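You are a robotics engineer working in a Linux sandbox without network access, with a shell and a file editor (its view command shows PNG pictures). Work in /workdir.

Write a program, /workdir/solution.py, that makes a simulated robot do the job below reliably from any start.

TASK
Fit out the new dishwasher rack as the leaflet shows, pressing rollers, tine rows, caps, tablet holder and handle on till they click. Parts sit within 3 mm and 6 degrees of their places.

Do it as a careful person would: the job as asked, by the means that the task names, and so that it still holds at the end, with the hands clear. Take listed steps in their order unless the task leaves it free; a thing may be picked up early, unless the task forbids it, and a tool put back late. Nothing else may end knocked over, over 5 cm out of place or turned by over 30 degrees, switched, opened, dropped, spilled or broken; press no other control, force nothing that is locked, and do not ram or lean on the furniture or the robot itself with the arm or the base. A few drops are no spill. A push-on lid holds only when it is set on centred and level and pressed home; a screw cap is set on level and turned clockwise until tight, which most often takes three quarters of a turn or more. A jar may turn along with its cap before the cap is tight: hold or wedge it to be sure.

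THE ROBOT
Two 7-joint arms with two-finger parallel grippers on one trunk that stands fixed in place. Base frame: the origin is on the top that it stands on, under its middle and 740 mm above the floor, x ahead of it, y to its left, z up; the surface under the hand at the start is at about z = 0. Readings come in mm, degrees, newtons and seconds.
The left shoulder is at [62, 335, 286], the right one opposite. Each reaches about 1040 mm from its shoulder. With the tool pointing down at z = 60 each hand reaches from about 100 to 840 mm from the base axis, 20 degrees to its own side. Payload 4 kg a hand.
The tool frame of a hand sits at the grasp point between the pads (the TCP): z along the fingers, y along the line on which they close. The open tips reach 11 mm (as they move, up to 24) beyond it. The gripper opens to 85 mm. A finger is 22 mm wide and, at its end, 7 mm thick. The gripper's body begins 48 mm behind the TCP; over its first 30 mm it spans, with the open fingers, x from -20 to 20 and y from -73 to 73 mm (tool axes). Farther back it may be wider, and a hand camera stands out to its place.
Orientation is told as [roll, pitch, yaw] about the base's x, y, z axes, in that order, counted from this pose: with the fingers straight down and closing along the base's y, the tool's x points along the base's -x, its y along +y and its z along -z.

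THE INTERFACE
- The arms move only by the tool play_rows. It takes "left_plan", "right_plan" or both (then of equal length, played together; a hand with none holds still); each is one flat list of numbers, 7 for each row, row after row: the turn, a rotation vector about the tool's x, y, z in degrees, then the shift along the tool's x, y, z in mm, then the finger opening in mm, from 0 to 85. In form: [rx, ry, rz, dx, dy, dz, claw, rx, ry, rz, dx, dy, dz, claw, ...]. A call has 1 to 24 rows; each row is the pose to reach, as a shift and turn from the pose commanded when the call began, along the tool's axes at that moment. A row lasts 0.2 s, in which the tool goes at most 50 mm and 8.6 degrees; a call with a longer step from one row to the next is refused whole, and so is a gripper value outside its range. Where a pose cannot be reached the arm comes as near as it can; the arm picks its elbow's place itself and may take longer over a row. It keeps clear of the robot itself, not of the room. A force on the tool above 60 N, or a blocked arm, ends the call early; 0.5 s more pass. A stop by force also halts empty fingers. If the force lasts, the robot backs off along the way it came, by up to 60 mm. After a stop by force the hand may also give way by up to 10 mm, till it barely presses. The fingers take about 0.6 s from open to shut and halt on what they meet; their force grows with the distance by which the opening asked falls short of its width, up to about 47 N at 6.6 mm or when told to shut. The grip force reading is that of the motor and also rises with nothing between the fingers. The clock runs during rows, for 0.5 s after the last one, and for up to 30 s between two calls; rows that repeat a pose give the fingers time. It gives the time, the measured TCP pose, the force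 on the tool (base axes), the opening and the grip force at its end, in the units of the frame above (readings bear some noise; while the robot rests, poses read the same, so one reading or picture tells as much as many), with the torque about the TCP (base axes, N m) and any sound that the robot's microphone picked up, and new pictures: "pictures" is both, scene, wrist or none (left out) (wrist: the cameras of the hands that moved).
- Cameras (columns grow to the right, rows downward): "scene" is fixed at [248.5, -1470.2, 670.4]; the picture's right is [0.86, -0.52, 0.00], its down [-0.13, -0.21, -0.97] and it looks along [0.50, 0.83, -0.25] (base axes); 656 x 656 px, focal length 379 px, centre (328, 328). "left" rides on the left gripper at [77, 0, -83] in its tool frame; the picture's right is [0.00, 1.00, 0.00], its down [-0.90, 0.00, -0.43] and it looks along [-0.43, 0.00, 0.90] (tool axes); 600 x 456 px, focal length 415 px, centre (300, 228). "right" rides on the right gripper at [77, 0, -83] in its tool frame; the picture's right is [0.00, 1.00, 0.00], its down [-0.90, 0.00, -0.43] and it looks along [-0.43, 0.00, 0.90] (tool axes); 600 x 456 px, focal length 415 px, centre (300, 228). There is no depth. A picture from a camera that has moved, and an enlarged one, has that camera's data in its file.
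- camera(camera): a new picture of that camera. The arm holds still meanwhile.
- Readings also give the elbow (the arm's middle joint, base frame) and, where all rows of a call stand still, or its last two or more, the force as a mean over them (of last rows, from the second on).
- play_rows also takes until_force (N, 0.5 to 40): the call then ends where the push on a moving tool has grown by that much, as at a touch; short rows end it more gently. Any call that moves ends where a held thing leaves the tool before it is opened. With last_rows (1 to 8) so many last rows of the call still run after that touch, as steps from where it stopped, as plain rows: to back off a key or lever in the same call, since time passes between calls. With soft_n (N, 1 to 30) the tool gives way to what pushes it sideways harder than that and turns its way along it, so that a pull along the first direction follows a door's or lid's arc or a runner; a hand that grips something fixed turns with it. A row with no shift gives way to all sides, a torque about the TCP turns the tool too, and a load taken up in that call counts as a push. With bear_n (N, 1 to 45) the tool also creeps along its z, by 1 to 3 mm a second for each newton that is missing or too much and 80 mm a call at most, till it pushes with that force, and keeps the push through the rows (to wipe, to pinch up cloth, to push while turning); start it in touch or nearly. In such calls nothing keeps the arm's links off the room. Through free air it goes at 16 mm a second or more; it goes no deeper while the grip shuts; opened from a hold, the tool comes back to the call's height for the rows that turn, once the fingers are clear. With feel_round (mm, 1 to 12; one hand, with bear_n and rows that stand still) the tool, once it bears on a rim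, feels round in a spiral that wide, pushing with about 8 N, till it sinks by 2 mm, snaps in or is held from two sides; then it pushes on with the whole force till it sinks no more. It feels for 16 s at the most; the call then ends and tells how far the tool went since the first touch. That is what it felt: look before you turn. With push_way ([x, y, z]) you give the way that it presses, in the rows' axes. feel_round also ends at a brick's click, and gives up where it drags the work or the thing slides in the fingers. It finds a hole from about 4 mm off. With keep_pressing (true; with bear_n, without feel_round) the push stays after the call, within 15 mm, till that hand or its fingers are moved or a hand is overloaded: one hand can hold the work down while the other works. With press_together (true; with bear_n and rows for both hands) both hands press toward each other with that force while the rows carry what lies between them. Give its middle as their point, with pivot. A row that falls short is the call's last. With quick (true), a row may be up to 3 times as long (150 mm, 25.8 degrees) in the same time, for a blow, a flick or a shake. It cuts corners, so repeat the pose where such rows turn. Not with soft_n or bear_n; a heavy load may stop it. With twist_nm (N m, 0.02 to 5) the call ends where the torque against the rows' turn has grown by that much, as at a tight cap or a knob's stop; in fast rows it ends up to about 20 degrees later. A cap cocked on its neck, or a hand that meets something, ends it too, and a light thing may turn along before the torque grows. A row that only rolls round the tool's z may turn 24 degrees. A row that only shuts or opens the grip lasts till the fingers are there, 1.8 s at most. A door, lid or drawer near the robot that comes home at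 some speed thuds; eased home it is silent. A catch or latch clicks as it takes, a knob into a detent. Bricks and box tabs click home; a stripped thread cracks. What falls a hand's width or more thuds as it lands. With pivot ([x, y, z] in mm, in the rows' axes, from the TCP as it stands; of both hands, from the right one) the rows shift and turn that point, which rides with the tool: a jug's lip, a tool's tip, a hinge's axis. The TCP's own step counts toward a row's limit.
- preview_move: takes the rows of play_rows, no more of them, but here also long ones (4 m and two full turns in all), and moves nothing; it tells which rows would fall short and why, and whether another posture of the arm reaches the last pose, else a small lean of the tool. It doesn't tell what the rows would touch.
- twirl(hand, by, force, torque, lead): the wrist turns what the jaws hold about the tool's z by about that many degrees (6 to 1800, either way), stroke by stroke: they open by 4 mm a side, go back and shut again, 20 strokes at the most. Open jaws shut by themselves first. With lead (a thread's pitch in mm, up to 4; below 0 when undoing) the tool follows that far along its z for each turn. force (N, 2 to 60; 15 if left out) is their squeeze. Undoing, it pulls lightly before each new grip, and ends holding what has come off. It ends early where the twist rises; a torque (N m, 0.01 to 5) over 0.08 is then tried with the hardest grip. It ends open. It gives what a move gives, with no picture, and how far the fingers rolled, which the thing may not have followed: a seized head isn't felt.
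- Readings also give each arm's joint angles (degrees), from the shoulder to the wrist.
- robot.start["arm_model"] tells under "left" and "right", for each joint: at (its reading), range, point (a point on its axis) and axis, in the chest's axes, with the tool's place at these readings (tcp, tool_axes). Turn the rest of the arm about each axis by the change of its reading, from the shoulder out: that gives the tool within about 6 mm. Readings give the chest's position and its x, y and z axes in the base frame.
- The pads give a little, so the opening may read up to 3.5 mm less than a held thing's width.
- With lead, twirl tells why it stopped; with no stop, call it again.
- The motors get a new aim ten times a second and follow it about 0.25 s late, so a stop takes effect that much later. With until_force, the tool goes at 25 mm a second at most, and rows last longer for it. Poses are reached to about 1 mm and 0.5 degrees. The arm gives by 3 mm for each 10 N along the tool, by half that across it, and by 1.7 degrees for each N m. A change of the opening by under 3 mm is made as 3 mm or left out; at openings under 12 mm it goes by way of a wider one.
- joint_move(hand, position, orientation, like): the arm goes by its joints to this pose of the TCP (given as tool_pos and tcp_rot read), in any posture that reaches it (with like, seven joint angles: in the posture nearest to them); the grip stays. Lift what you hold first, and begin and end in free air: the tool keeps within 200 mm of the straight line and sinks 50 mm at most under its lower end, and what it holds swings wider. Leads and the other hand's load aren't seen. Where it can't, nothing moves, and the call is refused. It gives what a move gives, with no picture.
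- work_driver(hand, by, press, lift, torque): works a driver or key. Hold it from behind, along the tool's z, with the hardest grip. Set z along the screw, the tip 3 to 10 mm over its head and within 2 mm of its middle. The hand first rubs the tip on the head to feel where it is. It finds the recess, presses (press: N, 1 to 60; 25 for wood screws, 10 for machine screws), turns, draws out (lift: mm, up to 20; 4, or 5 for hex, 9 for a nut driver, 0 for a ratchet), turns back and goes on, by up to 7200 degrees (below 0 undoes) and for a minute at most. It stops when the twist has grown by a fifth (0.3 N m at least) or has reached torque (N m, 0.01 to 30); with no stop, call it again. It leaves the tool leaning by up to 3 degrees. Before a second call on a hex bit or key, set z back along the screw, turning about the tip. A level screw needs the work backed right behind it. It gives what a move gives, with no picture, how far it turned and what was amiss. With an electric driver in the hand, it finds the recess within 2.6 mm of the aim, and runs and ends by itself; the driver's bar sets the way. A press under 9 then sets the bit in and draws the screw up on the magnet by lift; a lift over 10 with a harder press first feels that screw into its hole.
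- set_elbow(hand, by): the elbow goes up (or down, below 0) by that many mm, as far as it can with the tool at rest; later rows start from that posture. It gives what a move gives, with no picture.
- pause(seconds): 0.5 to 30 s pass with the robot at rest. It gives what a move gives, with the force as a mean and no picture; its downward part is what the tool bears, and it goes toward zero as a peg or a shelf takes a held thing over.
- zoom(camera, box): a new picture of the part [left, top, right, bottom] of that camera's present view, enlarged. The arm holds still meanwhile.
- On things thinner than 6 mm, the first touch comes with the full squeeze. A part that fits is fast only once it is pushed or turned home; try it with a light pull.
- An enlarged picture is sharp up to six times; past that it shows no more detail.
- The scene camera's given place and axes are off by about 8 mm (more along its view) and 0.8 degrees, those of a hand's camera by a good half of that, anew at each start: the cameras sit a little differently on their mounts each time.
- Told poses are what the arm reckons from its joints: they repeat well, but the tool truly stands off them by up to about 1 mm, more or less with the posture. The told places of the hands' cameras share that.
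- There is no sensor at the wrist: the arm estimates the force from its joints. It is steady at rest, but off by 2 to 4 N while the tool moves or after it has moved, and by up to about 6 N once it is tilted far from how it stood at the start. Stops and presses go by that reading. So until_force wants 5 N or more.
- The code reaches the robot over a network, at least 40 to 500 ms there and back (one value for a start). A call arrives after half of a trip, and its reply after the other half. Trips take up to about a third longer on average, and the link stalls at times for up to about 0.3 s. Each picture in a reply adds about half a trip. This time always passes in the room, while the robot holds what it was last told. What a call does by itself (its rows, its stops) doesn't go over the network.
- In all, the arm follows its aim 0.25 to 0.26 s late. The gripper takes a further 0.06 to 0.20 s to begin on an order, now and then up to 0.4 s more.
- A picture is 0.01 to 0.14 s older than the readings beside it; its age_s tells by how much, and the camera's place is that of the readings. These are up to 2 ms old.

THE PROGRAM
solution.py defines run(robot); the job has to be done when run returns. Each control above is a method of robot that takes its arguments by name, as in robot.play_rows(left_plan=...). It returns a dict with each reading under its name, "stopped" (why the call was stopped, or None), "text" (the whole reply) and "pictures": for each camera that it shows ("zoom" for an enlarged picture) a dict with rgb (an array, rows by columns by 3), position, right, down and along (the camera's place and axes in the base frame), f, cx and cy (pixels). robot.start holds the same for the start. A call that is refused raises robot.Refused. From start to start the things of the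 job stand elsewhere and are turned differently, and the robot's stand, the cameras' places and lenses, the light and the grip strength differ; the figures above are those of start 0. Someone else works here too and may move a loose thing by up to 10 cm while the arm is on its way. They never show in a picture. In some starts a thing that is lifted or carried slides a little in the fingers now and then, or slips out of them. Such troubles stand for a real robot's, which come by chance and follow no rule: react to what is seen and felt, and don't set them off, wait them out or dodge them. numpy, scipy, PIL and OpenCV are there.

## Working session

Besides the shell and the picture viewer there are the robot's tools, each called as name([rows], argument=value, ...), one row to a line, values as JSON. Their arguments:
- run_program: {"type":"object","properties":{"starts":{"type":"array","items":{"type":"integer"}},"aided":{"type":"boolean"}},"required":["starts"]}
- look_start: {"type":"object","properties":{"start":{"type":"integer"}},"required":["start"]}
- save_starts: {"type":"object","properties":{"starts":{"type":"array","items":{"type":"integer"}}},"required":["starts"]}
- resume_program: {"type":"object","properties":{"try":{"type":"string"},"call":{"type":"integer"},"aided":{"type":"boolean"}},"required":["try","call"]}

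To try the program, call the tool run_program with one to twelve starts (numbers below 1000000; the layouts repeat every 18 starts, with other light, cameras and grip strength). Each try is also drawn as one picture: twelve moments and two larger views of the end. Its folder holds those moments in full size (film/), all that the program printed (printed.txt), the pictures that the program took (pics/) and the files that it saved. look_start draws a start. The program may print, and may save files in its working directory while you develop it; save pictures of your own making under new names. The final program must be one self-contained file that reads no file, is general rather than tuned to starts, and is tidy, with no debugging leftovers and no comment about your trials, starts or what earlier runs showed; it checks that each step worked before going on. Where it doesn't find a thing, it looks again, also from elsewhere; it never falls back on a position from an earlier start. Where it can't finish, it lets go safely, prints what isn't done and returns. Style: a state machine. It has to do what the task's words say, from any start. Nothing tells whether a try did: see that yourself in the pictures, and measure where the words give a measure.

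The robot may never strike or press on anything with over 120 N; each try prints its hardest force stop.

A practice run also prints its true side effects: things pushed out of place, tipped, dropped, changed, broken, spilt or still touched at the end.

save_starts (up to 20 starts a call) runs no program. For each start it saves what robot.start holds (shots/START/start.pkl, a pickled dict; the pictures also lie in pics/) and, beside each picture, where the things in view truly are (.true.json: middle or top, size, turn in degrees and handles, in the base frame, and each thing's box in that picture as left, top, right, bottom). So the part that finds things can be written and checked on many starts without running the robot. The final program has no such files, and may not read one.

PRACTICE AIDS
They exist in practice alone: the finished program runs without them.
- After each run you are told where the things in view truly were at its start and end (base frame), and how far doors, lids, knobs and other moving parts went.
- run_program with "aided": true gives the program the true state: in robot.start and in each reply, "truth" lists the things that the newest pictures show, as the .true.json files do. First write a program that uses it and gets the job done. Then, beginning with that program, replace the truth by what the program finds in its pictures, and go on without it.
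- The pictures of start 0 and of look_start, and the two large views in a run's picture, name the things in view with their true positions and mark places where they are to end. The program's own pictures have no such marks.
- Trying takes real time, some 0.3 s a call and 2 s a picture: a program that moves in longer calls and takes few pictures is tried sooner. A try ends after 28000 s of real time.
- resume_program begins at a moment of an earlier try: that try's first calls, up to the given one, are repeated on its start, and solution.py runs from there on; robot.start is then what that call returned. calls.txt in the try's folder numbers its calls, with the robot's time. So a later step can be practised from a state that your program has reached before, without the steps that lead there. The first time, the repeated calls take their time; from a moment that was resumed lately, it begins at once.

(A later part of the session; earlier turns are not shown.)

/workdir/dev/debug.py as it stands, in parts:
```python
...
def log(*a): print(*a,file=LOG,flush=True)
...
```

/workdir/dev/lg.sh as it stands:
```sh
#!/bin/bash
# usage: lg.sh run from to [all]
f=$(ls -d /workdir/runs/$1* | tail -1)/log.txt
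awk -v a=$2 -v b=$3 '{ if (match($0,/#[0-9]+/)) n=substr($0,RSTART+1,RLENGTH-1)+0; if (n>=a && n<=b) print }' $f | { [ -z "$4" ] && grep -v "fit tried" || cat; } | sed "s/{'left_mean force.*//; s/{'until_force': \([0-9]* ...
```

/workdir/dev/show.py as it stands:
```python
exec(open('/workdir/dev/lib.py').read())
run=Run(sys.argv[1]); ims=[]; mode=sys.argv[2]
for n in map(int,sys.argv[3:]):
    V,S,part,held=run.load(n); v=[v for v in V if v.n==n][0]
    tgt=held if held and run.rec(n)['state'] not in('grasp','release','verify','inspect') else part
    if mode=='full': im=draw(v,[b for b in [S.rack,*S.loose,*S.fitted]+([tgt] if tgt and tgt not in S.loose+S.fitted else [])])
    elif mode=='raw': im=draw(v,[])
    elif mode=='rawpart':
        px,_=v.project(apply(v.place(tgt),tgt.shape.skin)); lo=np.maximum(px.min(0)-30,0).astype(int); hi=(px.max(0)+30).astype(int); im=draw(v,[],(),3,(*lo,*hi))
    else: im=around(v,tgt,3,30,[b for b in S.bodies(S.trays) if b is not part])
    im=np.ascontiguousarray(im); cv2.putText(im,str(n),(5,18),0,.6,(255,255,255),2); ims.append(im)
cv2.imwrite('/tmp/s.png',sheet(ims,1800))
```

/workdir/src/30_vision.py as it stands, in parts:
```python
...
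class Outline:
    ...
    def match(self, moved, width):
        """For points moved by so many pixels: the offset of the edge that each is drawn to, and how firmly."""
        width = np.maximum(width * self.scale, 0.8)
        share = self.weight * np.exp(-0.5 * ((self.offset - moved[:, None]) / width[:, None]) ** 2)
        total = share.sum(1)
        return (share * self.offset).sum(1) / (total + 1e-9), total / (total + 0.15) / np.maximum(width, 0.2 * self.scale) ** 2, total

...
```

```bash
cd /workdir && dev/lg.sh 016_start0 112 180 | cut -c1-330; grep -n "stopped" runs/016_start0/log.txt | tail -2 | cut -c1-700
```

```text
 #112 play n=3 p[614.7 459.2 38.7] F[ 0.2 1.9 -1.3] w67.9/47 
 #113 play n=2 p[614.6 459. 39.8] F[-0.5 1.2 -1.9] w67.9/46 
 #114 play n=2 p[615. 459.9 38.4] F[-0.7 1.7 -0.1] w67.9/46 
 #115 play u7 n=12 p[615.4 459.5 27.2] F[-1.9 2. 5. ] w67.9/46 
 off goal [ 0.5 -0.1 1.2 -0. 0.1 -0.3]
== press #115 t=199 cpu=16
 #116 play n=2 p[615.4 459.5 27.1] F[-2.1 2.8 7.9] w67.9/46 
 #117 play n=2 p[615.4 459.5 27.1] F[-2.8 2.7 9.7] w67.9/46 
 #118 play n=2 p[615.4 459.6 27. ] F[-4.2 2.4 12.9] w67.9/46 
 #119 play n=2 p[615.4 459.5 26.9] F[-4.8 3.3 15.9] w67.9/46 
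 #120 play n=2 p[615.4 459.5 26.9] F[-4.1 2.6 17.2] w67.9/46 
 #121 play n=2 p[615.4 459.6 26.8] F[-5.2 2.6 20.4] w67.9/47 
 #122 play n=2 p[615.4 459.8 25.6] F[-4.4 3.6 22.4] w67.9/46 {'heard': 'snap'}
 #123 play n=2 p[615.4 459.8 25.5] F[-2.2 4. 11.6] w67.9/46 
 off goal [ 0.5 0.2 -0.5 0.2 -0.3 -0.3]
== release #123 t=207 cpu=16
 #124 play n=1 p[615.4 459.9 25.5] F[0.4 2.4 0.4] w84.5/0 
 #125 play n=5 p[614.4 458. 43.8] F[0.1 3.6 0.1] w84.5/0 
 #126 play n=3 p[615.6 460.3 85.4] F[ 0.4 2.2 -1.4] w84.5/0 
 #127 play n=1 p[615.5 460.2 85.1] F[ 0.3 2.1 -1.4] w84.5/0 
== verify #127 t=212 cpu=16
 #128 camera
 fit follow_rack rack sup 0.87 n384 d[-0.3 -0.1 0.2 -0. 0. -0. ] at[461. 394.3 44.2] 
 fit is_home roller clip sup 0.73 n119 d[ 1. 0.9 -0.5 1.6 -1.7 -0.1] at[613.5 458.5 19.3] 
>>> fitted a roller clip
 truth roller clip [0.5 0.5 0.3] 0 mine 2 [3.0, 36.0]
== choose #128 t=212 cpu=16
== inspect #128 t=212 cpu=16
 #129 play n=24 p[880. 562.8 89.2] F[ 0.3 0.6 -1.2] w84.5/0 
 #130 play n=3 p[896.6 569.2 99.5] F[-0.8 1.4 -1.7] w84.5/0 
 #131 camera
 #132 play n=12 p[881.3 545.6 83.1] F[ 1.8 1.5 -2.5] w84.5/0 
 #133 camera
 fit level roller clip sup 0.90 n362 d[-0. 0. 0. 0. -0. -0.] at[945.1 567.4 8.9] 
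 fit level roller clip sup 0.88 n362 d[ 0.1 0.1 0.4 -0. -0. -0. ] at[945.3 567.6 8.8] 
 truth roller clip [ 0.3 -0.4 -0.2] 90 mine 90 [0.0, 17.0]
== prepare #133 t=222 cpu=16
 plan r1:21.2 h3 45u/0>45u/0 g28,34 part-in-tool [-8. 0. 20.7] pick [916. 578.4 29.1] place [594.9 270.2 28.8]
== grasp #133 t=222 cpu=18
 #134 play n=9 p[916.2 578.8 89.4] F[-0.4 1.2 -2.1] w84.5/0 
 #135 camera
 fit grasp roller clip sup 0.88 n172 d[-0.1 -0. -0. -0.5 0. -0.1] at[945.2 567.5 8.7] 
 #136 play n=1 p[916.1 578.8 88.9] F[-0.5 1.2 -2.2] w27.6/0 
 #137 play u7 n=8 p[915.9 578.9 54.2] F[ 0.3 1.7 -1.3] w27.6/0 
 #138 play u7 n=8 p[915.7 578.5 28.6] F[-2.2 1.4 -2.3] w27.6/0 
 #139 play n=2 p[915.8 578.5 28.9] F[-2.2 1.5 -2.2] w27.6/0 
 #140 play n=1 p[915.9 578.3 28.8] F[ 0.4 2.9 -1.7] w23.5/46 
 #141 play u15 n=4 p[916.6 578. 44.1] F[-2.1 1.5 -3.5] w23.5/46 
== carry #141 t=236 cpu=18
 #142 play n=21 p[595.7 269.3 63.2] F[ 2. 0.6 -1.6] w23.5/46 
 #143 camera
 fit held roller clip sup 0.90 n157 d[-0.4 0.7 -0.2 -1.5 -1.6 1.9] at[ 6.9 8.1 36.1] 
 fit held roller clip sup 0.90 n158 d[-0.5 0.7 -0.2 -2.1 -1.8 1.3] at[ 6.7 8.2 36.4] 
== set_down #143 t=241 cpu=18
 #144 play u7 n=7 p[594.5 269.4 34. ] F[-0.2 1.7 -0.4] w23.5/46 
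 #145 play u7 n=5 p[595.6 268.7 28.9] F[-1.2 4.3 -1.2] w23.5/46 
 #146 play n=1 p[595.6 268.6 28.9] F[-1.2 4.4 -1.1] w34.3/0 
 #147 play n=5 p[594.5 268.6 53.8] F[0.7 2.3 0.1] w34.3/0 
 #148 play n=3 p[595.8 268.9 88.8] F[ 0.2 2.9 -1.3] w34.3/0 
 #149 play n=1 p[595.9 269.1 88.7] F[ 0.1 2.8 -1.3] w85.2/0 
== inspect #149 t=250 cpu=18
 #150 play n=12 p[575.2 310.1 106.5] F[-0.1 1.3 -0.3] w85.2/0 
 #151 camera
 #152 play n=24 p[620.9 255.5 104.5] F[-2.8 2.4 -1. ] w85.2/0 
 #153 camera
 fit level roller clip sup 0.89 n372 d[ 0. -0. -0. 0. 0. 0.] at[609.8 296.8 8.9] 
 fit level roller clip sup 0.86 n373 d[-0. 0.1 0.4 0.1 -0.1 0.1] at[609.7 296.8 8.8] 
 truth roller clip [-0.3 -0.2 -0.2] 90 mine 90 [0.0, 18.0]
== prepare #153 t=259 cpu=19
 plan r0:9.7 h1 30d/0>59u/0 g76,76 part-in-tool [ 0. 0. 15.6] pick [607.4 299.1 22.3] place [758.9 442. 23.5]
== grasp #153 t=259 cpu=21
 #154 play n=24 p[607.4 299.8 82.4] F[ 0.8 -0.4 -2. ] w85.2/0 
 #155 camera
 fit grasp roller clip sup 0.76 n185 d[ 0.2 -0.3 0.2 0.9 0.2 -0.4] at[610. 296.6 9.2] 
 #156 play n=1 p[607.4 299.6 82.5] F[ 1.2 -0.6 -1.5] w76.3/0 
 #157 play u7 n=8 p[607.2 298.2 47.3] F[-2.2 2.5 -1.7] w76.3/0 
 #158 play u7 n=8 p[608.4 299.2 22.8] F[-0.6 1.5 -0.8] w76.3/0 
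 #159 play n=2 p[608.2 299.1 22.6] F[-0.5 1.7 -0.9] w76.3/0 
 #160 play n=2 p[607.4 298.5 23.2] F[-2.7 1.9 -2.2] w76.3/0 
 #161 play n=1 p[607.5 298.1 23.6] F[ 0. 0. -2.3] w67.9/46 
 #162 play u15 n=4 p[607.2 298.6 38. ] F[ 0.3 2.4 -2.3] w67.9/46 
== carry #162 t=277 cpu=21
 #163 play n=24 p[762.5 439.6 76. ] F[-2.5 0. 23.3] w67.9/46 
 #164 play n=3 p[758. 443.4 118.9] F[ 2.1 2.8 -2.3] w67.9/46 
>>> stopping: it found no way there; nothing moved
== give_up #165 t=284 cpu=21
 #166 play n=3 p[758.2 443.6 138.8] F[ 0.4 2. -1.3] w67.9/46 
 #167 play n=5 p[760.2 441.3 77.3] F[ 0.4 3.9 -0.5] w67.9/46 {'stopped': 'stopped in row 5 (left hand): the force on the tool passed its limit at 60 N (the readings are from after the stop);
 #168 play n=3 p[759.8 441.4 138.6] F[ 0.2 2. -2.6] w67.9/46 {'stops so far': '1, the hardest at 60 N'}
 #169 join {'hand': 'left', 'position': [758.8852647184102, 441.9555243591632, 113.52633976182015], 'orientation': [0.0, 59.999999999999986, -120.00000000000001], 'like': [12.01000631367174,
 #170 play u7 n=14 p[758.9 441.6 83.9] F[0.1 1.8 1.3] w67.9/46 TOUCH row 9's line, as far along as the tool got", 'stops so far': '1, the hardest at 60 N', 'stopped in row 9 (left hand)': "t
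 #171 play u7 n=12 p[759.8 442. 83.3] F[-0.9 2.6 1.1] w67.9/46 TOUCH row 3's line, as far along as the tool got", 'stops so far': '1, the hardest at 60 N', 'stopped in row 3 (left hand)': "t
 #172 play u7 n=24 p[759.6 442.1 83.2] F[-0.1 3. 0.2] w67.9/46 TOUCH row 6's line, as far along as the tool got", 'stops so far': '1, the hardest at 60 N', 'stopped in row 6 (left hand)': "t
 #173 play n=1 p[759.4 442.2 82.4] F[ 0.3 3.9 -1.3] w76.3/1 
 #174 play n=5 p[759.3 441.9 107.1] F[ 0.8 3.9 -1.8] w76.3/0 {'stops so far': '1, the hardest at 60 N'}
 #175 play n=3 p[759.9 442.2 142.4] F[ 0.4 1.9 -2.7] w76.3/0 {'stops so far': '1, the hardest at 60 N'}
 #176 play n=1 p[759.8 442.2 142.3] F[ 0.4 1.9 -2.7] w85.2/0 
== finish #176 t=303 cpu=21
>>> not fitted: roller clip, tine row, tine row, tine row, tine row, prong cap, prong cap, prong cap, prong cap, prong cap, prong cap, tablet holder, cutlery holder, cutlery divider, handle
 #177 play n=6 p[760.1 442.1 249.9] F[ 0.1 3. -1. ] w85.2/0 {'stops so far': '1, the hardest at 60 N'}
307:    #171 play {'until_force': 7.0} n=12 p[759.8 442.   83.3] F[-0.9  2.6  1.1] w67.9/46 {'stopped': "stopped in row 3 (left hand): the force on the tool changed by as much as was asked; the commanded pose now lies on the row's line, as far along as the tool got", 'stops so far': '1, the hardest at 60 N', 'stopped in row 3 (left hand)': "the force on the tool changed by as much as was asked; the commanded pose now lies on the row's line, as far along as the tool got"}
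308:    #172 play {'until_force': 7.0} n=24 p[759.6 442.1  83.2] F[-0.1  3.   0.2] w67.9/46 {'stopped': "stopped in row 6 (left hand): the force on the tool changed by as much as was asked; the commanded pose now lies on the row's line, as far along as the tool got", 'stops so far': '1, the hardest at 60 N', 'stopped in row 6 (left hand)': "the force on the tool changed by as much as was asked; the commanded pose now lies on the row's line, as far along as the tool got"}
```

View /workdir/runs/016_start0/film.png

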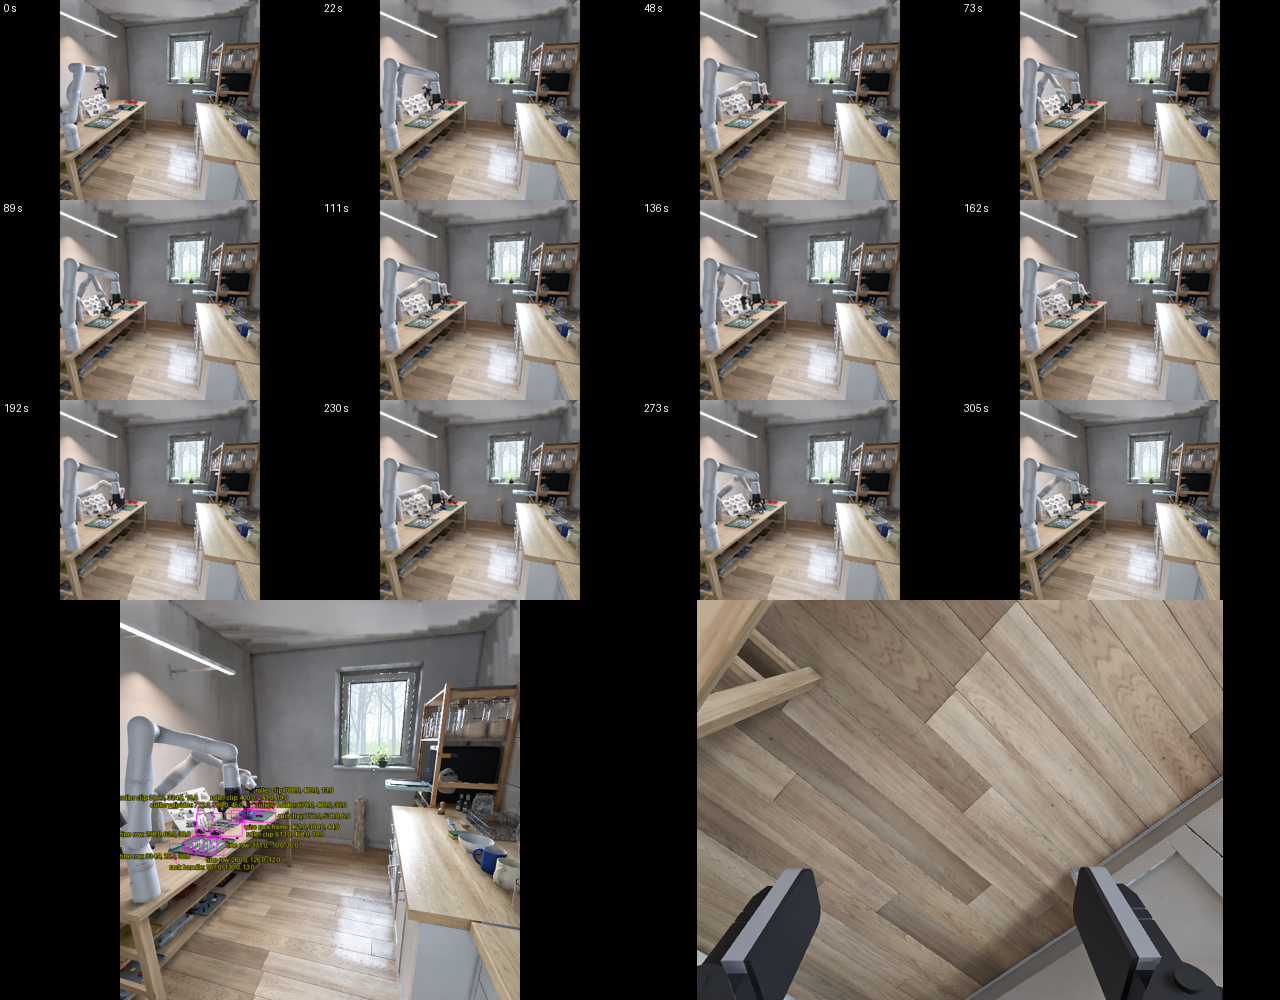

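```bash
cd /workdir && ls -la --time-style=full-iso solution.py runs/016_start0/film.png runs/016_start2/film.png | cut -c30-; grep -n camera runs/016_start0/log.txt | awk '{print $2}' | tr '\n' ' '; python3 dev/show.py 016_start0 full 3 22 128 133 151 153 155 && echo ok
```

```text
723 1970-01-01 00:00:00.000000000 +0000 runs/016_start0/film.png
981 1970-01-01 00:00:00.000000000 +0000 runs/016_start2/film.png
516 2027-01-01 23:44:10.663455847 +0000 solution.py
#3 #5 #7 #9 #11 #14 #16 #18 #20 #22 #24 #33 #35 #61 #64 #66 #68 #77 #79 #93 #95 #97 #99 #109 #111 #128 #131 #133 #135 #143 #151 #153 #155 ok
```

View /tmp/s.png

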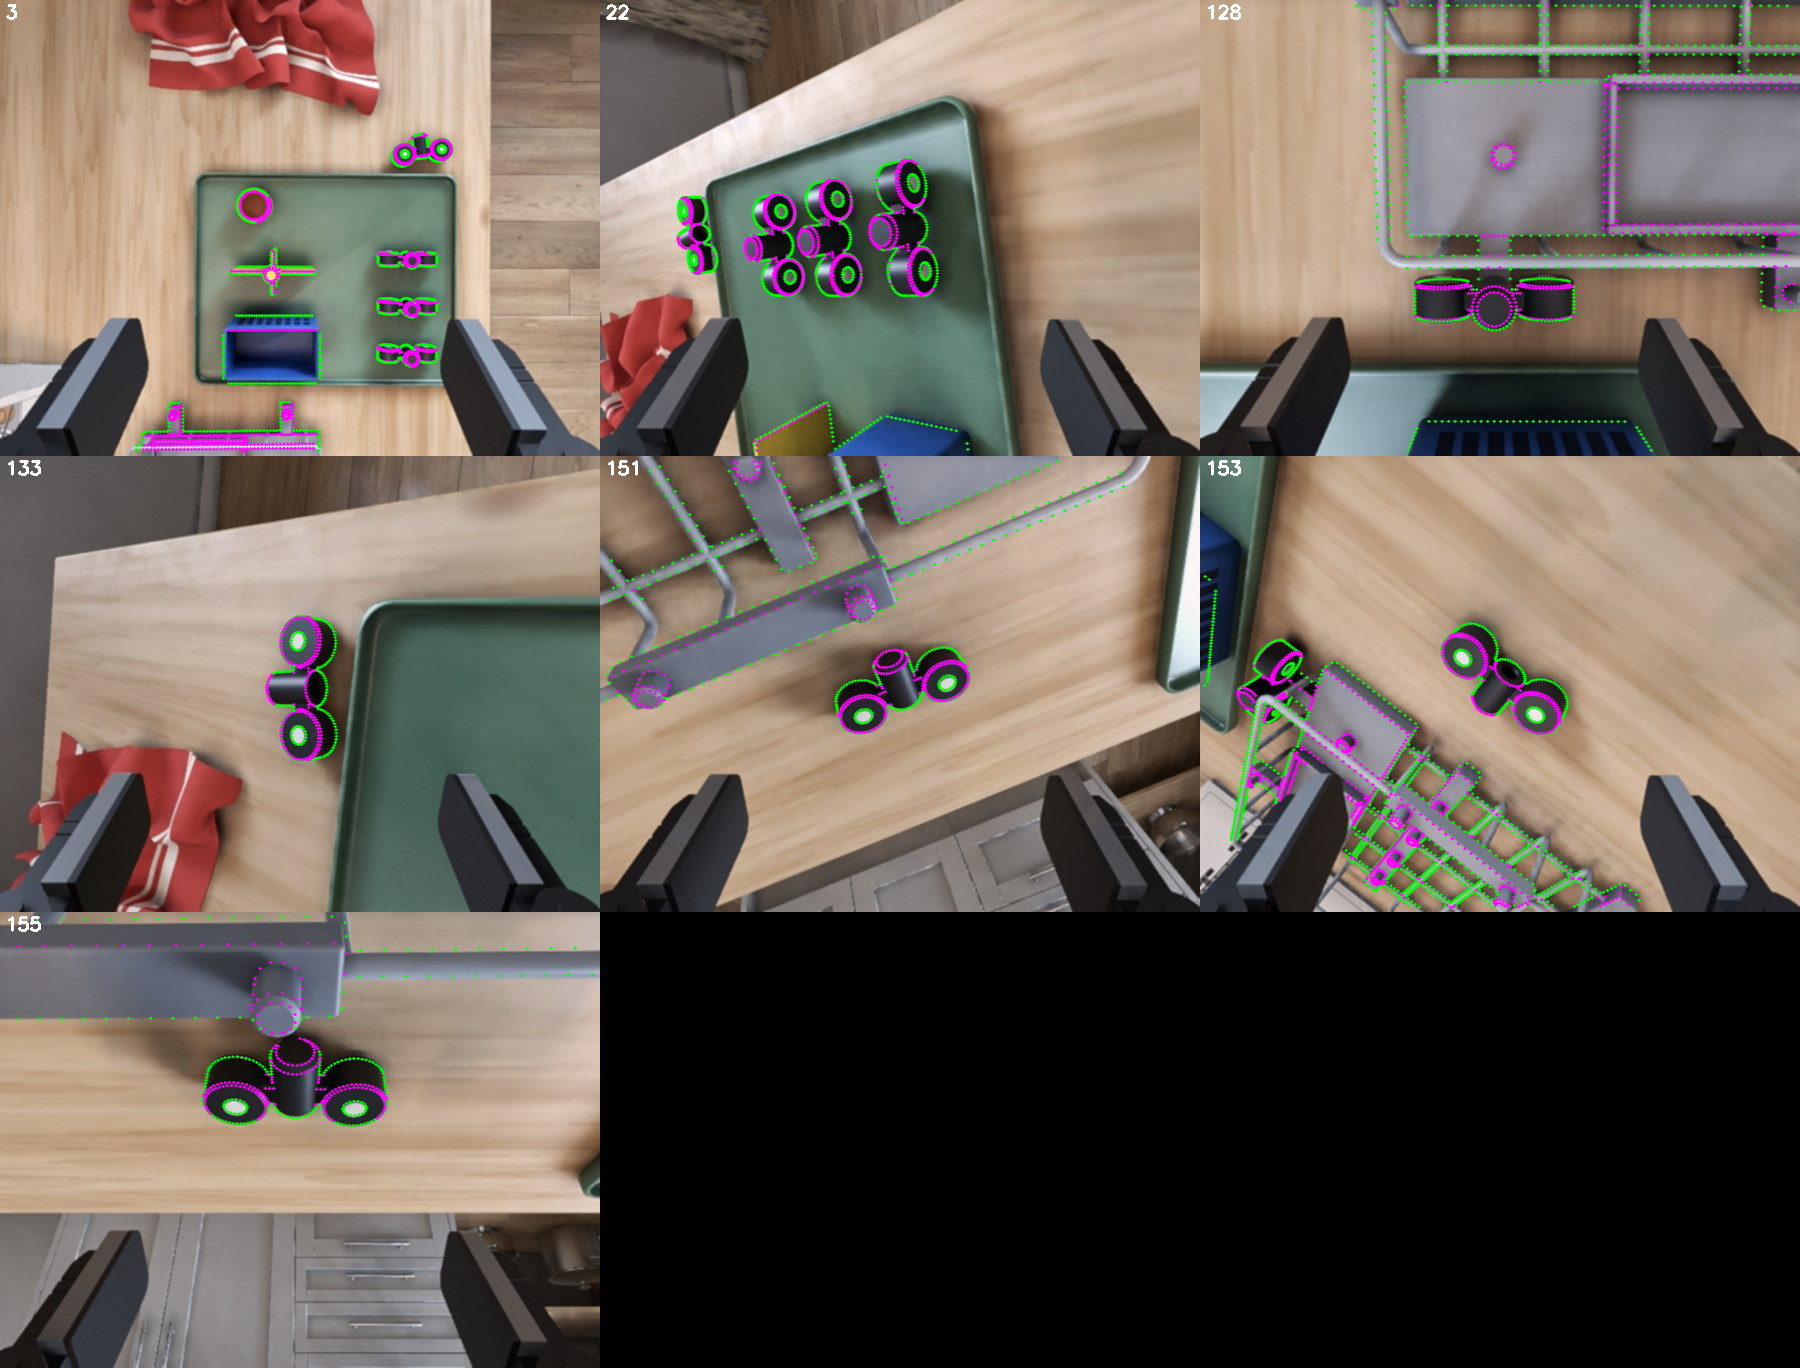

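```bash
cd /workdir && cat > dev/sum.sh <<'EOF'
#!/bin/bash
# compact digest: plans, messages, truth
f=$(ls -d /workdir/runs/$1* | tail -1)/log.txt
awk -v a=${2:-0} -v b=${3:-99999} '{ if (match($0,/#[0-9]+/)) n=substr($0,RSTART+1,RLENGTH-1)+0; if (n>=a && n<=b && ($0 ~ /^>>>|   plan |   truth |off goal|Error|line [0-9]+, in/)) print n, $0 }' $f | sed 's/ part-in-tool.*//; s/ \+/ /g; s/truth [a-z]* /T /' | tr '\n' ';' | sed 's/>>> fitted/\n>>> fitted/g' | sed 's/\[ /[/g; s/ \]/]/g'; echo
EOF
chmod +x dev/sum.sh; dev/sum.sh 016_start2 0 760
```

```text
22 >>> roller clip: it is not where it was seen;22 T clip [43.7 -32.2 -0.5] 0 mine 1 [4.0, 37.0];30 T clip [0. 0.1 -1.1] 0 mine 0 [4.0, 37.0];30 plan S3.9 h2 0u/0>0u/0 g33,33;75 >>> roller clip: it did not go on its seat;75 off goal [0.7 -1.4 67.1 0. 0. 0.3];87 T clip [-0.1 0. -0.7] 0 mine 0 [0.0, 33.0];87 plan S3.9 h2 0d/0>0d/0 g33,33;103 off goal [-0.4 -0.1 1.1 -0.1 -0.1 0.2];110 off goal [-0.3 -0.1 -0.4 -0. -0.2 0.2];115 
>>> fitted a roller clip;115 T clip [-1.3 -0.5 0.1] 0 mine 2 [3.0, 36.0];119 T clip [-0.9 0. -0.9] 0 mine 0 [4.0, 37.0];119 plan S6.1 h2 15d/0>15d/0 g33,33;135 off goal [0.5 0.2 1. 0.1 -0. 0.];140 off goal [0.3 0.3 -0.3 0. -0.1 0.];145 
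>>> fitted a roller clip;145 T clip [-1.2 -0.5 -0.3] 0 mine 1 [3.0, 36.0];149 T clip [-0.1 -0.2 -0.7] 0 mine 0 [4.0, 37.0];149 plan S2.2 h1 22u/0>22u/0 g76,76;167 off goal [0.5 -0.4 0.6 0.2 -0. -0.3];172 off goal [0.6 -0.2 -0.7 0.4 0.2 -0.3];177 
>>> fitted a roller clip;177 T clip [-0.3 0.6 -0.6] 0 mine 2 [3.0, 36.0];182 T clip [-0.6 -0.1 -0.3] 90 mine 90 [0.0, 17.0];182 plan r1:20.0 h3 44u/0>45u/0 g36,34;203 T clip [-1.2 0.3 -0.5] 90 mine 90 [0.0, 18.0];203 plan r0:10.1 h1 45u/0>44d/0 g76,76;212 >>> roller clip: the fingers met something;219 T clip [-0.9 0. -0.4] 90 mine 90 [0.0, 18.0];219 plan r0:10.1 h1 30d/0>59u/0 g76,76;231 >>> roller clip: it slid in the fingers;246 T clip [-6.9 6.4 -0.3] 90 mine 90 [0.0, 17.0];246 plan r0:9.5 h1 60u/0>30d/0 g76,76;255 >>> roller clip: the fingers met something;262 T clip [-0.4 -0.2 -0.3] 90 mine 90 [0.0, 17.0];262 plan r1:15.5 h1 0u/0>0u/0 g76,76;283 T clip [-1.4 0.4 -0.5] 90 mine 90 [0.0, 18.0];283 plan r0:10.1 h1 30d/0>59u/0 g76,76;308 T clip [-0.2 -0.2 -0.6] 0 mine 0 [0.0, 33.0];308 plan S0.3 h1 14d/0>15d/0 g76,76;323 off goal [0.6 -0.1 1.7 0.3 0.2 -0.2];329 off goal [0.6 -0. 0.3 0.1 0.1 -0.2];334 
>>> fitted a roller clip;334 T clip [-0.8 -0.2 -1.] 0 mine 1 [3.0, 36.0];338 T row [-0.7 0.7 -0.] 0 mine 0 [4.0, 56.0];338 plan S0.0 h0 0u/0>0u/0 g20,20;355 off goal [0.3 -0.3 1.6 0.1 0.1 -0.1];361 off goal [0.2 -0.3 0.4 0.1 0.1 0.];366 
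>>> fitted a tine row;366 T row [-0.2 0.5 0.] 0 mine 1 [10.0, 62.0];371 T row [-0.7 0.6 -0.2] 0 mine 0 [4.0, 56.0];371 plan S0.0 h0 0u/0>0u/0 g20,20;388 off goal [-0. -0.3 1.4 0.1 0.1 0.1];397 off goal [-0. -0.3 -0.3 0.2 0.1 0.1];402 
>>> fitted a tine row;402 T row [-0.5 -0.1 -0.2] 0 mine 0 [10.0, 62.0];407 T row [-0.2 -0.2 -0.2] 0 mine 0 [4.0, 56.0];407 plan S0.0 h0 0u/0>0u/0 g20,20;424 off goal [0. 0.1 1.9 0.2 -0.1 -0.3];429 off goal [-0.1 -0. 0.3 0.2 -0.1 -0.2];434 
>>> fitted a tine row;434 T row [-0.9 -0.3 0.1] 0 mine 0 [10.0, 62.0];439 T row [-0.5 0.2 -0.3] 0 mine 0 [4.0, 56.0];439 plan S2.2 h1 0u/0>0d/0 g30,30;448 >>> tine row: the fingers met something;453 T row [-0.4 0.1 -0.3] 0 mine 0 [4.0, 56.0];453 plan S2.3 h1 0u/0>0d/0 g30,30;463 >>> tine row: the fingers met something;468 T row [-0.3 0.1 -0.2] 0 mine 0 [4.0, 56.0];468 plan S2.3 h1 0u/0>0u/0 g30,30;478 >>> tine row: the fingers met something;484 T row [-0.3 0.1 -0.3] 0 mine 0 [4.0, 56.0];484 plan S2.2 h1 0u/0>0u/0 g30,30;493 >>> tine row: the fingers met something;499 T row [-0.4 0.2 -0.2] 0 mine 0 [4.0, 56.0];499 plan S2.6 h2 14d/0>14d/0 g60,60;514 off goal [0.5 -0.3 1.9 -0.1 -0.1 -0.1];522 off goal [0.6 -0.5 -0.5 -0.1 -0.2 -0.1];527 
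>>> fitted a tine row;527 T row [-0.2 0.5 -0.1] 0 mine 0 [10.0, 62.0];531 T cap [-0.2 0.2 -0.7] 0 mine 0 [4.0, 23.0];531 plan S0.1 h0 7u/0>7u/0 g22,22;549 off goal [0.4 -0. 1.4 0.2 0.3 -0.];556 off goal [0.1 0.2 -2.3 0.1 0.1 -0.];561 
>>> fitted a prong cap;561 T cap [-0.8 -0.5 -0.9] 0 mine 2 [77.0, 96.0];566 T cap [0. 1.6 0.] 90 mine 90 [3.0, 20.0];566 plan S6.4 h0 39u/14>52d/0 g22,22;575 >>> prong cap: the fingers met something;580 T cap [-0. 1.8 -0.1] 90 mine 90 [3.0, 20.0];580 plan S6.4 h0 39u/15>52d/0 g22,22;589 >>> prong cap: the fingers met something;595 T cap [0.1 1.6 -0.1] 90 mine 90 [3.0, 20.0];595 plan S7.2 h0 39u/15>52d/0 g22,22;604 >>> prong cap: the fingers met something;610 T cap [-1. 0.3 -0.] 90 mine 90 [3.0, 20.0];610 plan S10.5 h0 46u/14>44d/0 g22,22;626 off goal [-0.5 0.3 2.1 -0. 0.1 0.2];633 off goal [-0.5 0.3 0.6 0.2 0.3 0.2];638 
>>> fitted a prong cap;638 T cap [0. 0.9 -0.4] 0 mine 2 [77.0, 96.0];644 T cap [-0. -0.5 -0.2] 90 mine 90 [-2.0, 15.0];644 plan r1:13.1 h1 22d/0>22d/0 g27,27;667 T cap [-0.9 -0.2 -0.4] 90 mine 90 [-2.0, 15.0];667 plan S5.1 h0 53u/14>37d/0 g22,22;676 >>> prong cap: the fingers met something;680 T cap [-0.8 -0.3 -0.4] 90 mine 90 [-2.0, 15.0];680 plan S5.1 h0 53u/14>37d/0 g22,22;689 >>> prong cap: the fingers met something;694 T cap [-1. -0.3 -0.5] 90 mine 90 [-2.0, 15.0];694 plan S5.3 h0 46u/15>44d/0 g22,22;703 >>> prong cap: the fingers met something;708 T cap [-0.8 -0.4 -0.3] 90 mine 90 [-2.0, 15.0];708 plan S5.3 h0 46u/14>44d/0 g22,22;717 >>> prong cap: the fingers met something;721 T cap [-1.1 -0.6 -0.1] 90 mine 90 [-2.0, 15.0];721 plan S6.1 h0 45u/0>44d/0 g22,22;736 off goal [-0.2 0.1 2.7 0.4 0.4 0.];757 off goal [-3.8 4.1 -15.9 0.2 0. -0.1];
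```

```bash
cd /workdir && dev/lg.sh 016_start2 30 50 | cut -c1-130; echo ...; dev/lg.sh 016_start2 204 209| cut -c1-130;  echo ...; dev/lg.sh 016_start2 220 231| cut -c1-130; echo ...;  dev/lg.sh 016_start2 439 445| cut -c1-130; echo ...; dev/lg.sh 016_start2 566 572| cut -c1-130;  dev/lg.sh 016_start2 667 673| cut -c1-130
```

```text
 #30 camera
 fit level roller clip sup 0.77 n355 d[ 0. 0. 0. -0. 0. -0.] at[719. 442.1 19.5] 
 fit level roller clip sup 0.80 n357 d[-0. 0. -0.6 0. -0. 0.1] at[719. 442.1 19.9] 
 truth roller clip [ 0. 0.1 -1.1] 0 mine 0 [4.0, 37.0]
== prepare #30 t=76 cpu=13
 plan S3.9 h2 0u/0>0u/0 g33,33 part-in-tool [ 0. 0. 21.] pick [719. 442.1 51.3] place [420.1 207.7 51.3]
== grasp #30 t=76 cpu=15
 #31 play n=24 p[718.2 442.8 110.6] F[ 0.5 0.5 -1.1] w85.0/0 
 #32 camera
 fit grasp roller clip sup 0.66 n178 d[ 0.2 0.6 -0.1 0.5 -0.7 -0.3] at[719. 442.6 19.7] 
 #33 play n=1 p[718.7 442.2 111.5] F[ 0.5 -0.6 -0.8] w32.8/0 
 #34 play u7 n=9 p[718.2 442.7 76.1] F[ 0.5 0. -0.1] w32.8/0 
 #35 play u7 n=8 p[718.5 442.5 51.3] F[-0.8 -0.8 0.1] w32.8/0 
 #36 play n=2 p[718.5 442. 51.3] F[-1.8 -1.2 -0.8] w32.8/0 
 #37 play n=1 p[718.7 442. 51.1] F[-1.5 -1.1 -0.8] w16.8/37 
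 #38 play u15 n=4 p[718.5 442.7 66. ] F[-0.1 0.2 -0.4] w16.8/37 
== carry #38 t=96 cpu=15
 #39 play n=24 p[537.5 242.2 129.8] F[ 0.4 -1.8 -1.2] w16.8/37 
 #40 play n=9 p[420.5 207.8 118.3] F[ 0.1 -1.2 -0.9] w16.8/37 
 #41 camera
 fit held roller clip sup 0.75 n137 d[ 0.1 -0.2 -0.4 0.1 -1.1 -0.1] at[ 0.4 -0.2 31.1] 
 fit held roller clip sup 0.75 n138 d[ 0.2 -0.2 -0.5 0.2 -1.2 -0.1] at[ 0.5 -0.2 30.9] 
 fit follow_rack rack sup 0.82 n333 d[ 0.5 -0.1 -0. 0. 0. -0.1] at[485.4 358.9 44. ] 
== align #41 t=104 cpu=15
 #42 play u7 n=11 p[421.1 207.9 68. ] F[0. 0. 0.] w16.8/38 
 #43 camera
 fit held roller clip sup 0.82 n137 d[ 0.5 -0.2 -0.6 0. 0.1 -0.1] at[ 0.5 -0.2 30.9] 
 fit held roller clip sup 0.83 n136 d[ 0.8 -0.2 -0.9 0.1 0.2 -0.1] at[ 0.7 -0.2 30.6] 
 fit follow_rack rack sup 0.56 n122 d[ 0.1 0.1 0. -0. 0. 0.1] at[485.5 359. 44. ] 
== insert #43 t=107 cpu=15
 #44 play n=2 p[420.6 208. 63.7] F[ 0.4 -0.6 -0.3] w16.8/38 
 #45 play n=2 p[420.8 208.2 63.5] F[ 0.6 -1. -0.4] w16.8/38 
 #46 play u7 n=12 p[420.8 207.4 58.1] F[-0.1 -0.5 -0.1] w16.8/38 TOUCH row 7's line, as far along as the tool got", 'stopped in ro
 #47 play n=3 p[420.5 207.5 64.1] F[-0.7 -0.5 -0.3] w16.8/37 
 #48 play n=2 p[422.4 207.9 62.9] F[-0.6 -0.2 -0.2] w16.8/38 
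 #49 play n=2 p[422.4 208. 63. ] F[-0.6 -0.1 -0.2] w16.8/37 
 #50 play n=2 p[422.7 207.8 63.9] F[-0.6 0. -0.3] w16.8/37 
...
 #204 play n=15 p[629.2 746. 82.4] F[-2.1 0.7 -1.5] w85.0/0 
 #205 camera
 fit grasp roller clip sup 0.90 n172 d[ 0.7 -0.3 0. 0.3 0.8 0.1] at[634.5 741. 8.8] 
 #206 play n=1 p[629.4 745.8 82.4] F[-2.1 0.7 -1.5] w76.4/0 
 #207 play u7 n=8 p[630.6 745. 47.6] F[-1.7 -1.1 -1.3] w76.4/0 
 #208 play u7 n=8 p[631.8 746.3 26.8] F[-1. -1. -1.2] w76.4/0 {'the left upper arm leant on something, up to 35 N': '', 'hardest p
 #209 play n=1 p[631.7 746.3 26.7] F[-1. -0.9 -1.3] w76.4/0 
...
 #220 play n=24 p[631.2 744. 81.8] F[-1.1 -1.6 -1.5] w85.0/0 {'hardest press of base, trunk or arm so far': '35 N', 'stops so far'
 #221 camera
 fit grasp roller clip sup 0.65 n185 d[-0.1 -0.3 0. -0.5 0.9 0.1] at[634. 740.7 8.7] 
 #222 play n=1 p[631.3 743.9 82. ] F[-1.2 -1.6 -1.4] w76.4/0 
 #223 play u7 n=8 p[632.4 743.1 47.3] F[-0.5 -1.7 -2.8] w76.4/0 {'hardest press of base, trunk or arm so far': '35 N', 'stops so f
 #224 play u7 n=8 p[632.4 743.4 22.6] F[-1.6 -1.2 -2.3] w76.4/0 {'the left upper arm leant on something, up to 6 N': '', 'hardest 
 #225 play n=2 p[632.4 743.4 22.6] F[-1.5 -1.2 -2.4] w76.4/0 {'the left upper arm leant on something, up to 6 N': '', 'hardest pre
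 #226 play n=2 p[630.8 743.1 22.5] F[-0.7 -1.5 -2.1] w76.4/0 {'the left upper arm leant on something, up to 6 N': '', 'hardest pre
 #227 play n=1 p[630.8 743.3 21.9] F[-1. -1.2 -2.2] w67.9/34 
 #228 play u15 n=4 p[631. 743.2 37.4] F[-0.7 -0.9 -2.1] w67.9/34 {'hardest press of base, trunk or arm so far': '35 N', 'stops so 
== carry #228 t=425 cpu=27
 #229 play n=24 p[622.2 737.6 49.7] F[-1.3 -1.2 -3. ] w67.9/34 {'hardest press of base, trunk or arm so far': '35 N', 'stops so fa
 #230 play n=4 p[622.8 736.6 55.5] F[-2.1 -0.8 -2.9] w67.9/34 {'hardest press of base, trunk or arm so far': '35 N', 'stops so far
 #231 camera
 fit held roller clip sup 0.44 n151 d[-0.4 -0.1 -0.1 0.7 0. 0. ] at[ 3.5 0.1 13.2] 
 fit held roller clip sup 0.41 n154 d[-0. -0.1 0.8 -0.7 1.1 1.1] at[ 3.7 0. 13.9] 
 fit held roller clip sup 0.45 n151 d[ 2.2 0.1 5.9 -1.5 23.5 0.4] at[ 4.1 0.1 12.8] 
 fit held roller clip sup 0.41 n154 d[-0. -0.1 0.8 -0.7 1.1 1.1] at[ 3.7 0. 13.9] 
 fit held roller clip sup 0.54 n119 d[-2.4 -0.2 3.3 0.1 -5.7 1.5] at[ 2.8 0.1 17.6] 
 fit held roller clip sup 0.42 n151 d[ 7.3 0.1 3.5 -1.4 24.2 0.5] at[ 4. 0.1 13.1] 
 fit held roller clip sup 0.42 n152 d[ 4.9 -0.1 -2.1 -0.9 0.8 1. ] at[ 3.5 0. 14. ] 
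 fit held roller clip sup 0.55 n110 d[ 1.3 -0.6 2. 0.6 -6.4 1.9] at[ 1.5 -0.1 19.4] 
 fit held roller clip sup 0.42 n153 d[12.1 -0.1 1.9 -1. 25.7 0.8] at[ 3.4 0. 14.2] 
 fit held roller clip sup 0.43 n154 d[ 9.9 -0.1 -4.7 -0.8 1. 1. ] at[ 3.3 0. 14.3] 
 fit held roller clip sup 0.33 n116 d[ 6.1 -0.3 -0.3 4.1 3. -5.1] at[-1.1 -0.1 18.5] 
>>> roller clip: it slid in the fingers
== replan #231 t=432 cpu=27
== carry #231 t=432 cpu=28
...
 #439 camera
 fit update prong cap sup 0.58 n35 d[-0.5 1.5 -0.2 0.1 -0.2 1.5] at[250.3 263.4 4.5] 
 fit level tine row sup 0.94 n698 d[-0. 0. -0. 0. 0. 0.] at[363.4 -15.8 29.5] 
 fit level tine row sup 0.95 n698 d[ 0. -0. -0.3 -0. 0. -0. ] at[363.5 -15.8 29.7] 
 truth tine row [-0.5 0.2 -0.3] 0 mine 0 [4.0, 56.0]
== prepare #439 t=801 cpu=47
 plan S2.2 h1 0u/0>0d/0 g30,30 part-in-tool [ 0. 0. 13.1] pick [363.5 -15.8 41.8] place [403.7 375.5 48.2]
== grasp #439 t=801 cpu=48
 #440 play n=9 p[362.9 -15.9 102. ] F[-0.2 -1.1 -0.9] w84.6/0 {'hardest press of base, trunk or arm so far': '67 N', 'stops so far
 #441 camera
 fit grasp tine row sup 0.98 n311 d[ 0.3 -0.1 0.1 0.1 0.2 -0.1] at[363.8 -15.9 29.7] 
 #442 play n=1 p[363. -15.9 101.5] F[-0.1 -1.2 -1. ] w30.4/0 
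 #443 play u7 n=8 p[364.5 -16.6 73.6] F[-0.6 -0.7 1.2] w30.4/0 TOUCH row 8's line, as far along as the tool got", 'hardest press o
 #444 play u7 n=9 p[364.6 -17.3 73.4] F[-0.3 -0.9 0.8] w30.4/0 TOUCH row 3's line, as far along as the tool got", 'hardest press o
 #445 play n=1 p[364.6 -17.3 73.6] F[-0.3 -0.9 0.8] w30.4/0 
...
 #566 camera
 fit update handle sup 0.70 n101 d[ 3. -0.2 1.5 -5.2 -6.1 -0.3] at[199.5 133.7 16.9] 
 fit level prong cap sup 0.96 n80 d[ 0. 0. -0. 0. -0. 0.] at[265.1 217.6 11.1] 
 fit level prong cap sup 0.96 n80 d[-0. -0. 0.1 0. -0. -0.1] at[265. 217.6 11. ] 
 truth prong cap [0. 1.6 0. ] 90 mine 90 [3.0, 20.0]
== prepare #566 t=1051 cpu=55
 plan S6.4 h0 39u/14>52d/0 g22,22 part-in-tool [-5. 0. 19.5] pick [273.4 220.5 28.9] place [358.4 360.8 92.9]
== grasp #566 t=1051 cpu=56
 #567 play n=11 p[279.6 215.9 88.4] F[ 0. -2.8 -1.2] w85.0/0 {'hardest press of base, trunk or arm so far': '67 N', 'stops so far'
 #568 camera
 fit grasp prong cap sup 0.85 n41 d[-0.8 -1.2 -0. 0.3 -0.3 -0.1] at[264.2 216.3 11.1] 
 #569 play n=1 p[279.4 216. 88.3] F[ 0. -2.8 -1.1] w21.4/0 
 #570 play u7 n=9 p[277.3 215.4 52.8] F[ 0.6 -2.4 0.2] w21.4/0 {'hardest press of base, trunk or arm so far': '67 N', 'stops so fa
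 #571 play u7 n=8 p[272.9 218.4 33.1] F[-0.2 -1.1 0.1] w21.4/0 TOUCH row 8's line, as far along as the tool got", 'hardest press o
 #572 play n=1 p[273. 218.3 33.1] F[-0.6 -1.2 -0.4] w21.4/0 
 #667 camera
 fit level prong cap sup 0.95 n80 d[-0. -0. 0. -0. 0. -0.] at[250.1 -98.2 6.6] 
 fit level prong cap sup 0.95 n80 d[ 0. 0. -0.3 -0. 0. 0. ] at[250.1 -98.2 6.6] 
 truth prong cap [-0.9 -0.2 -0.4] 90 mine 90 [-2.0, 15.0]
== prepare #667 t=1268 cpu=66
 plan S5.1 h0 53u/14>37d/0 g22,22 part-in-tool [-8. 0. 16.5] pick [258.6 -95.6 22.5] place [382.6 409.2 93.2]
== grasp #667 t=1268 cpu=67
 #668 play n=15 p[263.9 -99.8 81.8] F[ 0.5 -1.2 -2.2] w84.6/0 {'hardest press of base, trunk or arm so far': '67 N', 'stops so far
 #669 camera
 fit grasp prong cap sup 0.89 n42 d[-0.2 -0.3 0. -0.3 0.3 -0. ] at[250. -98.5 6.6] 
 #670 play n=1 p[263.6 -99.7 81.7] F[ 0.6 -1.2 -2.1] w21.4/0 
 #671 play u7 n=9 p[ 262.8 -100.7 45.8] F[ 3.2 -2.4 -1.1] w21.4/0 {'hardest press of base, trunk or arm so far': '67 N', 'stops so
 #672 play u7 n=8 p[259.6 -96.9 26.7] F[ 1.9 -1.5 -0.4] w21.4/0 TOUCH row 8's line, as far along as the tool got", 'hardest press 
 #673 play n=1 p[259.6 -97. 26.7] F[ 1.5 -1.5 -0.8] w21.4/0 
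```

```bash
cd /workdir && grep -nE "leant|hardest press" runs/016_start2/log.txt | grep leant | cut -c1-260 | head -20; grep -c leant runs/016_start2/log.txt; grep -E "#(208|443|571) " runs/016_start2/log.txt | head -3| cut -c1-600; ls runs/016_start2; sed -n 206,210p runs/016_start2/calls.txt | cut -c1-400; python3 dev/show.py 016_start2 part 41 43 441 568 669 221 231 && echo ok
```

```text
384:    #208 play {'until_force': 7.0} n=8 p[631.8 746.3  26.8] F[-1.  -1.  -1.2] w76.4/0 {'the left upper arm leant on something, up to 35 N': '', 'hardest press of base, trunk or arm so far': '35 N'}
385:    #209 play  n=1 p[631.7 746.3  26.7] F[-1.  -0.9 -1.3] w76.4/0 {'left_mean force': [-0.96, -0.93, -1.25], 'right_mean force': [-0.8, 0.46, 0.0], 'the left upper arm leant on something, up to 34 N': '', 'hardest press of base, trunk or arm so far': '35 N
386:    #210 play  n=5 p[630.5 744.6  47.7] F[-1.8 -1.2 -2.1] w76.4/0 {'the left upper arm leant on something, up to 34 N': '', 'hardest press of base, trunk or arm so far': '35 N'}
391:    #213 play  n=6 p[580.5 779.2  68.9] F[-0.8 -2.2 -2.4] w85.0/0 {'stopped': 'stopped in row 6 (left hand): the arm was blocked; the commanded pose is now the measured one', 'the left forearm leant on something, up to 31 N': '', 'hardest press of base, tr
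392:    #214 play  n=3 p[580.8 778.6 127.5] F[-1.3  0.2 -2.9] w85.0/0 {'the left forearm leant on something, up to 11 N': '', 'hardest press of base, trunk or arm so far': '35 N', 'stops so far': 1}
393:    #215 join {'hand': 'left', 'position': [567.9663790382106, 794.3982960138384, 126.58324210404334], 'orientation': [27.993622215258373, 58.456456531202335, 177.81470230520628], 'like': [-65.58248176924582, 77.85329046855193, 0.0, 43.7357146593598, -61.6
394:    #216 play {'until_force': 7.0} n=15 p[584.3 778.1 110. ] F[-2.  -0.6 -2.5] w85.0/0 {'stopped': "stopped in row 7 (left hand): the force on the tool changed by as much as was asked; the commanded pose now lies on the row's line, as far along as the tool
396:    #218 play  n=15 p[654.6 707.6 106.3] F[ 0.3 -0.5 -0.4] w85.0/0 {'the left forearm leant on something, up to 13 N': '', 'hardest press of base, trunk or arm so far': '35 N', 'stops so far': 2}
415:    #224 play {'until_force': 7.0} n=8 p[632.4 743.4  22.6] F[-1.6 -1.2 -2.3] w76.4/0 {'the left upper arm leant on something, up to 6 N': '', 'hardest press of base, trunk or arm so far': '35 N', 'stops so far': 2}
416:    #225 play  n=2 p[632.4 743.4  22.6] F[-1.5 -1.2 -2.4] w76.4/0 {'the left upper arm leant on something, up to 6 N': '', 'hardest press of base, trunk or arm so far': '35 N', 'stops so far': 2}
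417:    #226 play  n=2 p[630.8 743.1  22.5] F[-0.7 -1.5 -2.1] w76.4/0 {'the left upper arm leant on something, up to 6 N': '', 'hardest press of base, trunk or arm so far': '35 N', 'stops so far': 2}
450:    #240 play  n=5 p[583.1 780.   74.8] F[-2.6 -0.6 -1.8] w85.0/0 {'stopped': 'stopped in row 5 (left hand): the arm was blocked; the commanded pose is now the measured one', 'the left forearm leant on something, up to 94 N': '', 'hardest press of base, tr
451:    #241 play  n=3 p[582.7 779.9 136.4] F[-1.4 -1.2 -3. ] w85.0/0 {'the left forearm leant on something, up to 8 N': '', 'hardest press of base, trunk or arm so far': '35 N', 'stops so far': 3}
452:    #242 join {'hand': 'left', 'position': [571.6502440952033, 789.816170163889, 133.393184261579], 'orientation': [11.262215632800975, 63.18548368474481, 151.4437803890148], 'like': [-64.77763951529212, 84.20112439672532, 0.0, 27.822207101430845, -59.7813
453:    #243 play {'until_force': 7.0} n=16 p[588.1 775.8 122.2] F[-3.8 -1.2 -1.4] w85.0/0 {'stopped': "stopped in row 7 (left hand): the force on the tool changed by as much as was asked; the commanded pose now lies on the row's line, as far along as the tool
455:    #245 play  n=16 p[653.4 697.2 113.5] F[-0.9  0.1  0.2] w85.0/0 {'left_mean force': [-0.76, 0.09, 0.21], 'right_mean force': [0.27, 0.15, 0.94], 'the left forearm leant on something, up to 11 N': '', 'hardest press of base, trunk or arm so far': '35 N',
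472:    #250 play {'until_force': 7.0} n=8 p[640.  722.9  48.3] F[-1.5 -1.4 -0.5] w76.4/0 {'the left upper arm leant on something, up to 25 N': '', 'hardest press of base, trunk or arm so far': '35 N', 'stops so far': 4}
473:    #251 play {'until_force': 7.0} n=8 p[641.1 729.   45.3] F[-1.4 -1.3 -1.3] w76.4/0 {'stopped': 'stopped in row 5 (left hand): the arm was blocked (upper arm on something outside); the commanded pose is now the measured one', 'the left upper arm leant on
474:    #252 play  n=1 p[641.6 730.9  48.8] F[-1.7 -1.  -2.3] w76.4/0 {'left_mean force': [-1.74, -0.95, -2.05], 'right_mean force': [0.13, 0.15, 0.54], 'the left upper arm leant on something, up to 44 N': '', 'hardest press of base, trunk or arm so far': '67 
475:    #253 play  n=5 p[641.1 728.3  70. ] F[ 0.7 -0.4 -3.6] w76.4/0 {'the left upper arm leant on something, up to 35 N': '', 'hardest press of base, trunk or arm so far': '67 N', 'stops so far': 5}
35
    #208 play {'until_force': 7.0} n=8 p[631.8 746.3  26.8] F[-1.  -1.  -1.2] w76.4/0 {'the left upper arm leant on something, up to 35 N': '', 'hardest press of base, trunk or arm so far': '35 N'}
    #443 play {'until_force': 7.0} n=8 p[364.5 -16.6  73.6] F[-0.6 -0.7  1.2] w30.4/0 {'stopped': "stopped in row 8 (left hand): the force on the tool changed by as much as was asked; the commanded pose now lies on the row's line, as far along as the tool got", 'hardest press of base, trunk or arm so far': '67 N', 'stops so far': 11, 'stopped in row 8 (left hand)': "the force on the tool changed by as much as was asked; the commanded pose now lies on the row's line, as far along as the tool got"}
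    #571 play {'until_force': 7.0} n=8 p[272.9 218.4  33.1] F[-0.2 -1.1  0.1] w21.4/0 {'stopped': "stopped in row 8 (left hand): the force on the tool changed by as much as was asked; the commanded pose now lies on the row's line, as far along as the tool got", 'hardest press of base, trunk or arm so far': '67 N', 'stops so far': 11, 'stopped in row 8 (left hand)': "the force on the tool changed by as much as was asked; the commanded pose now lies on the row's line, as far along as the tool got"}
calls.txt
film
film.png
log.txt
pics
printed.txt
rec.pkl
solution.py
206 385.0 s play_rows
207 387.4 s play_rows
208 389.7 s play_rows
209 390.6 s play_rows
210 392.3 s play_rows
ok
```

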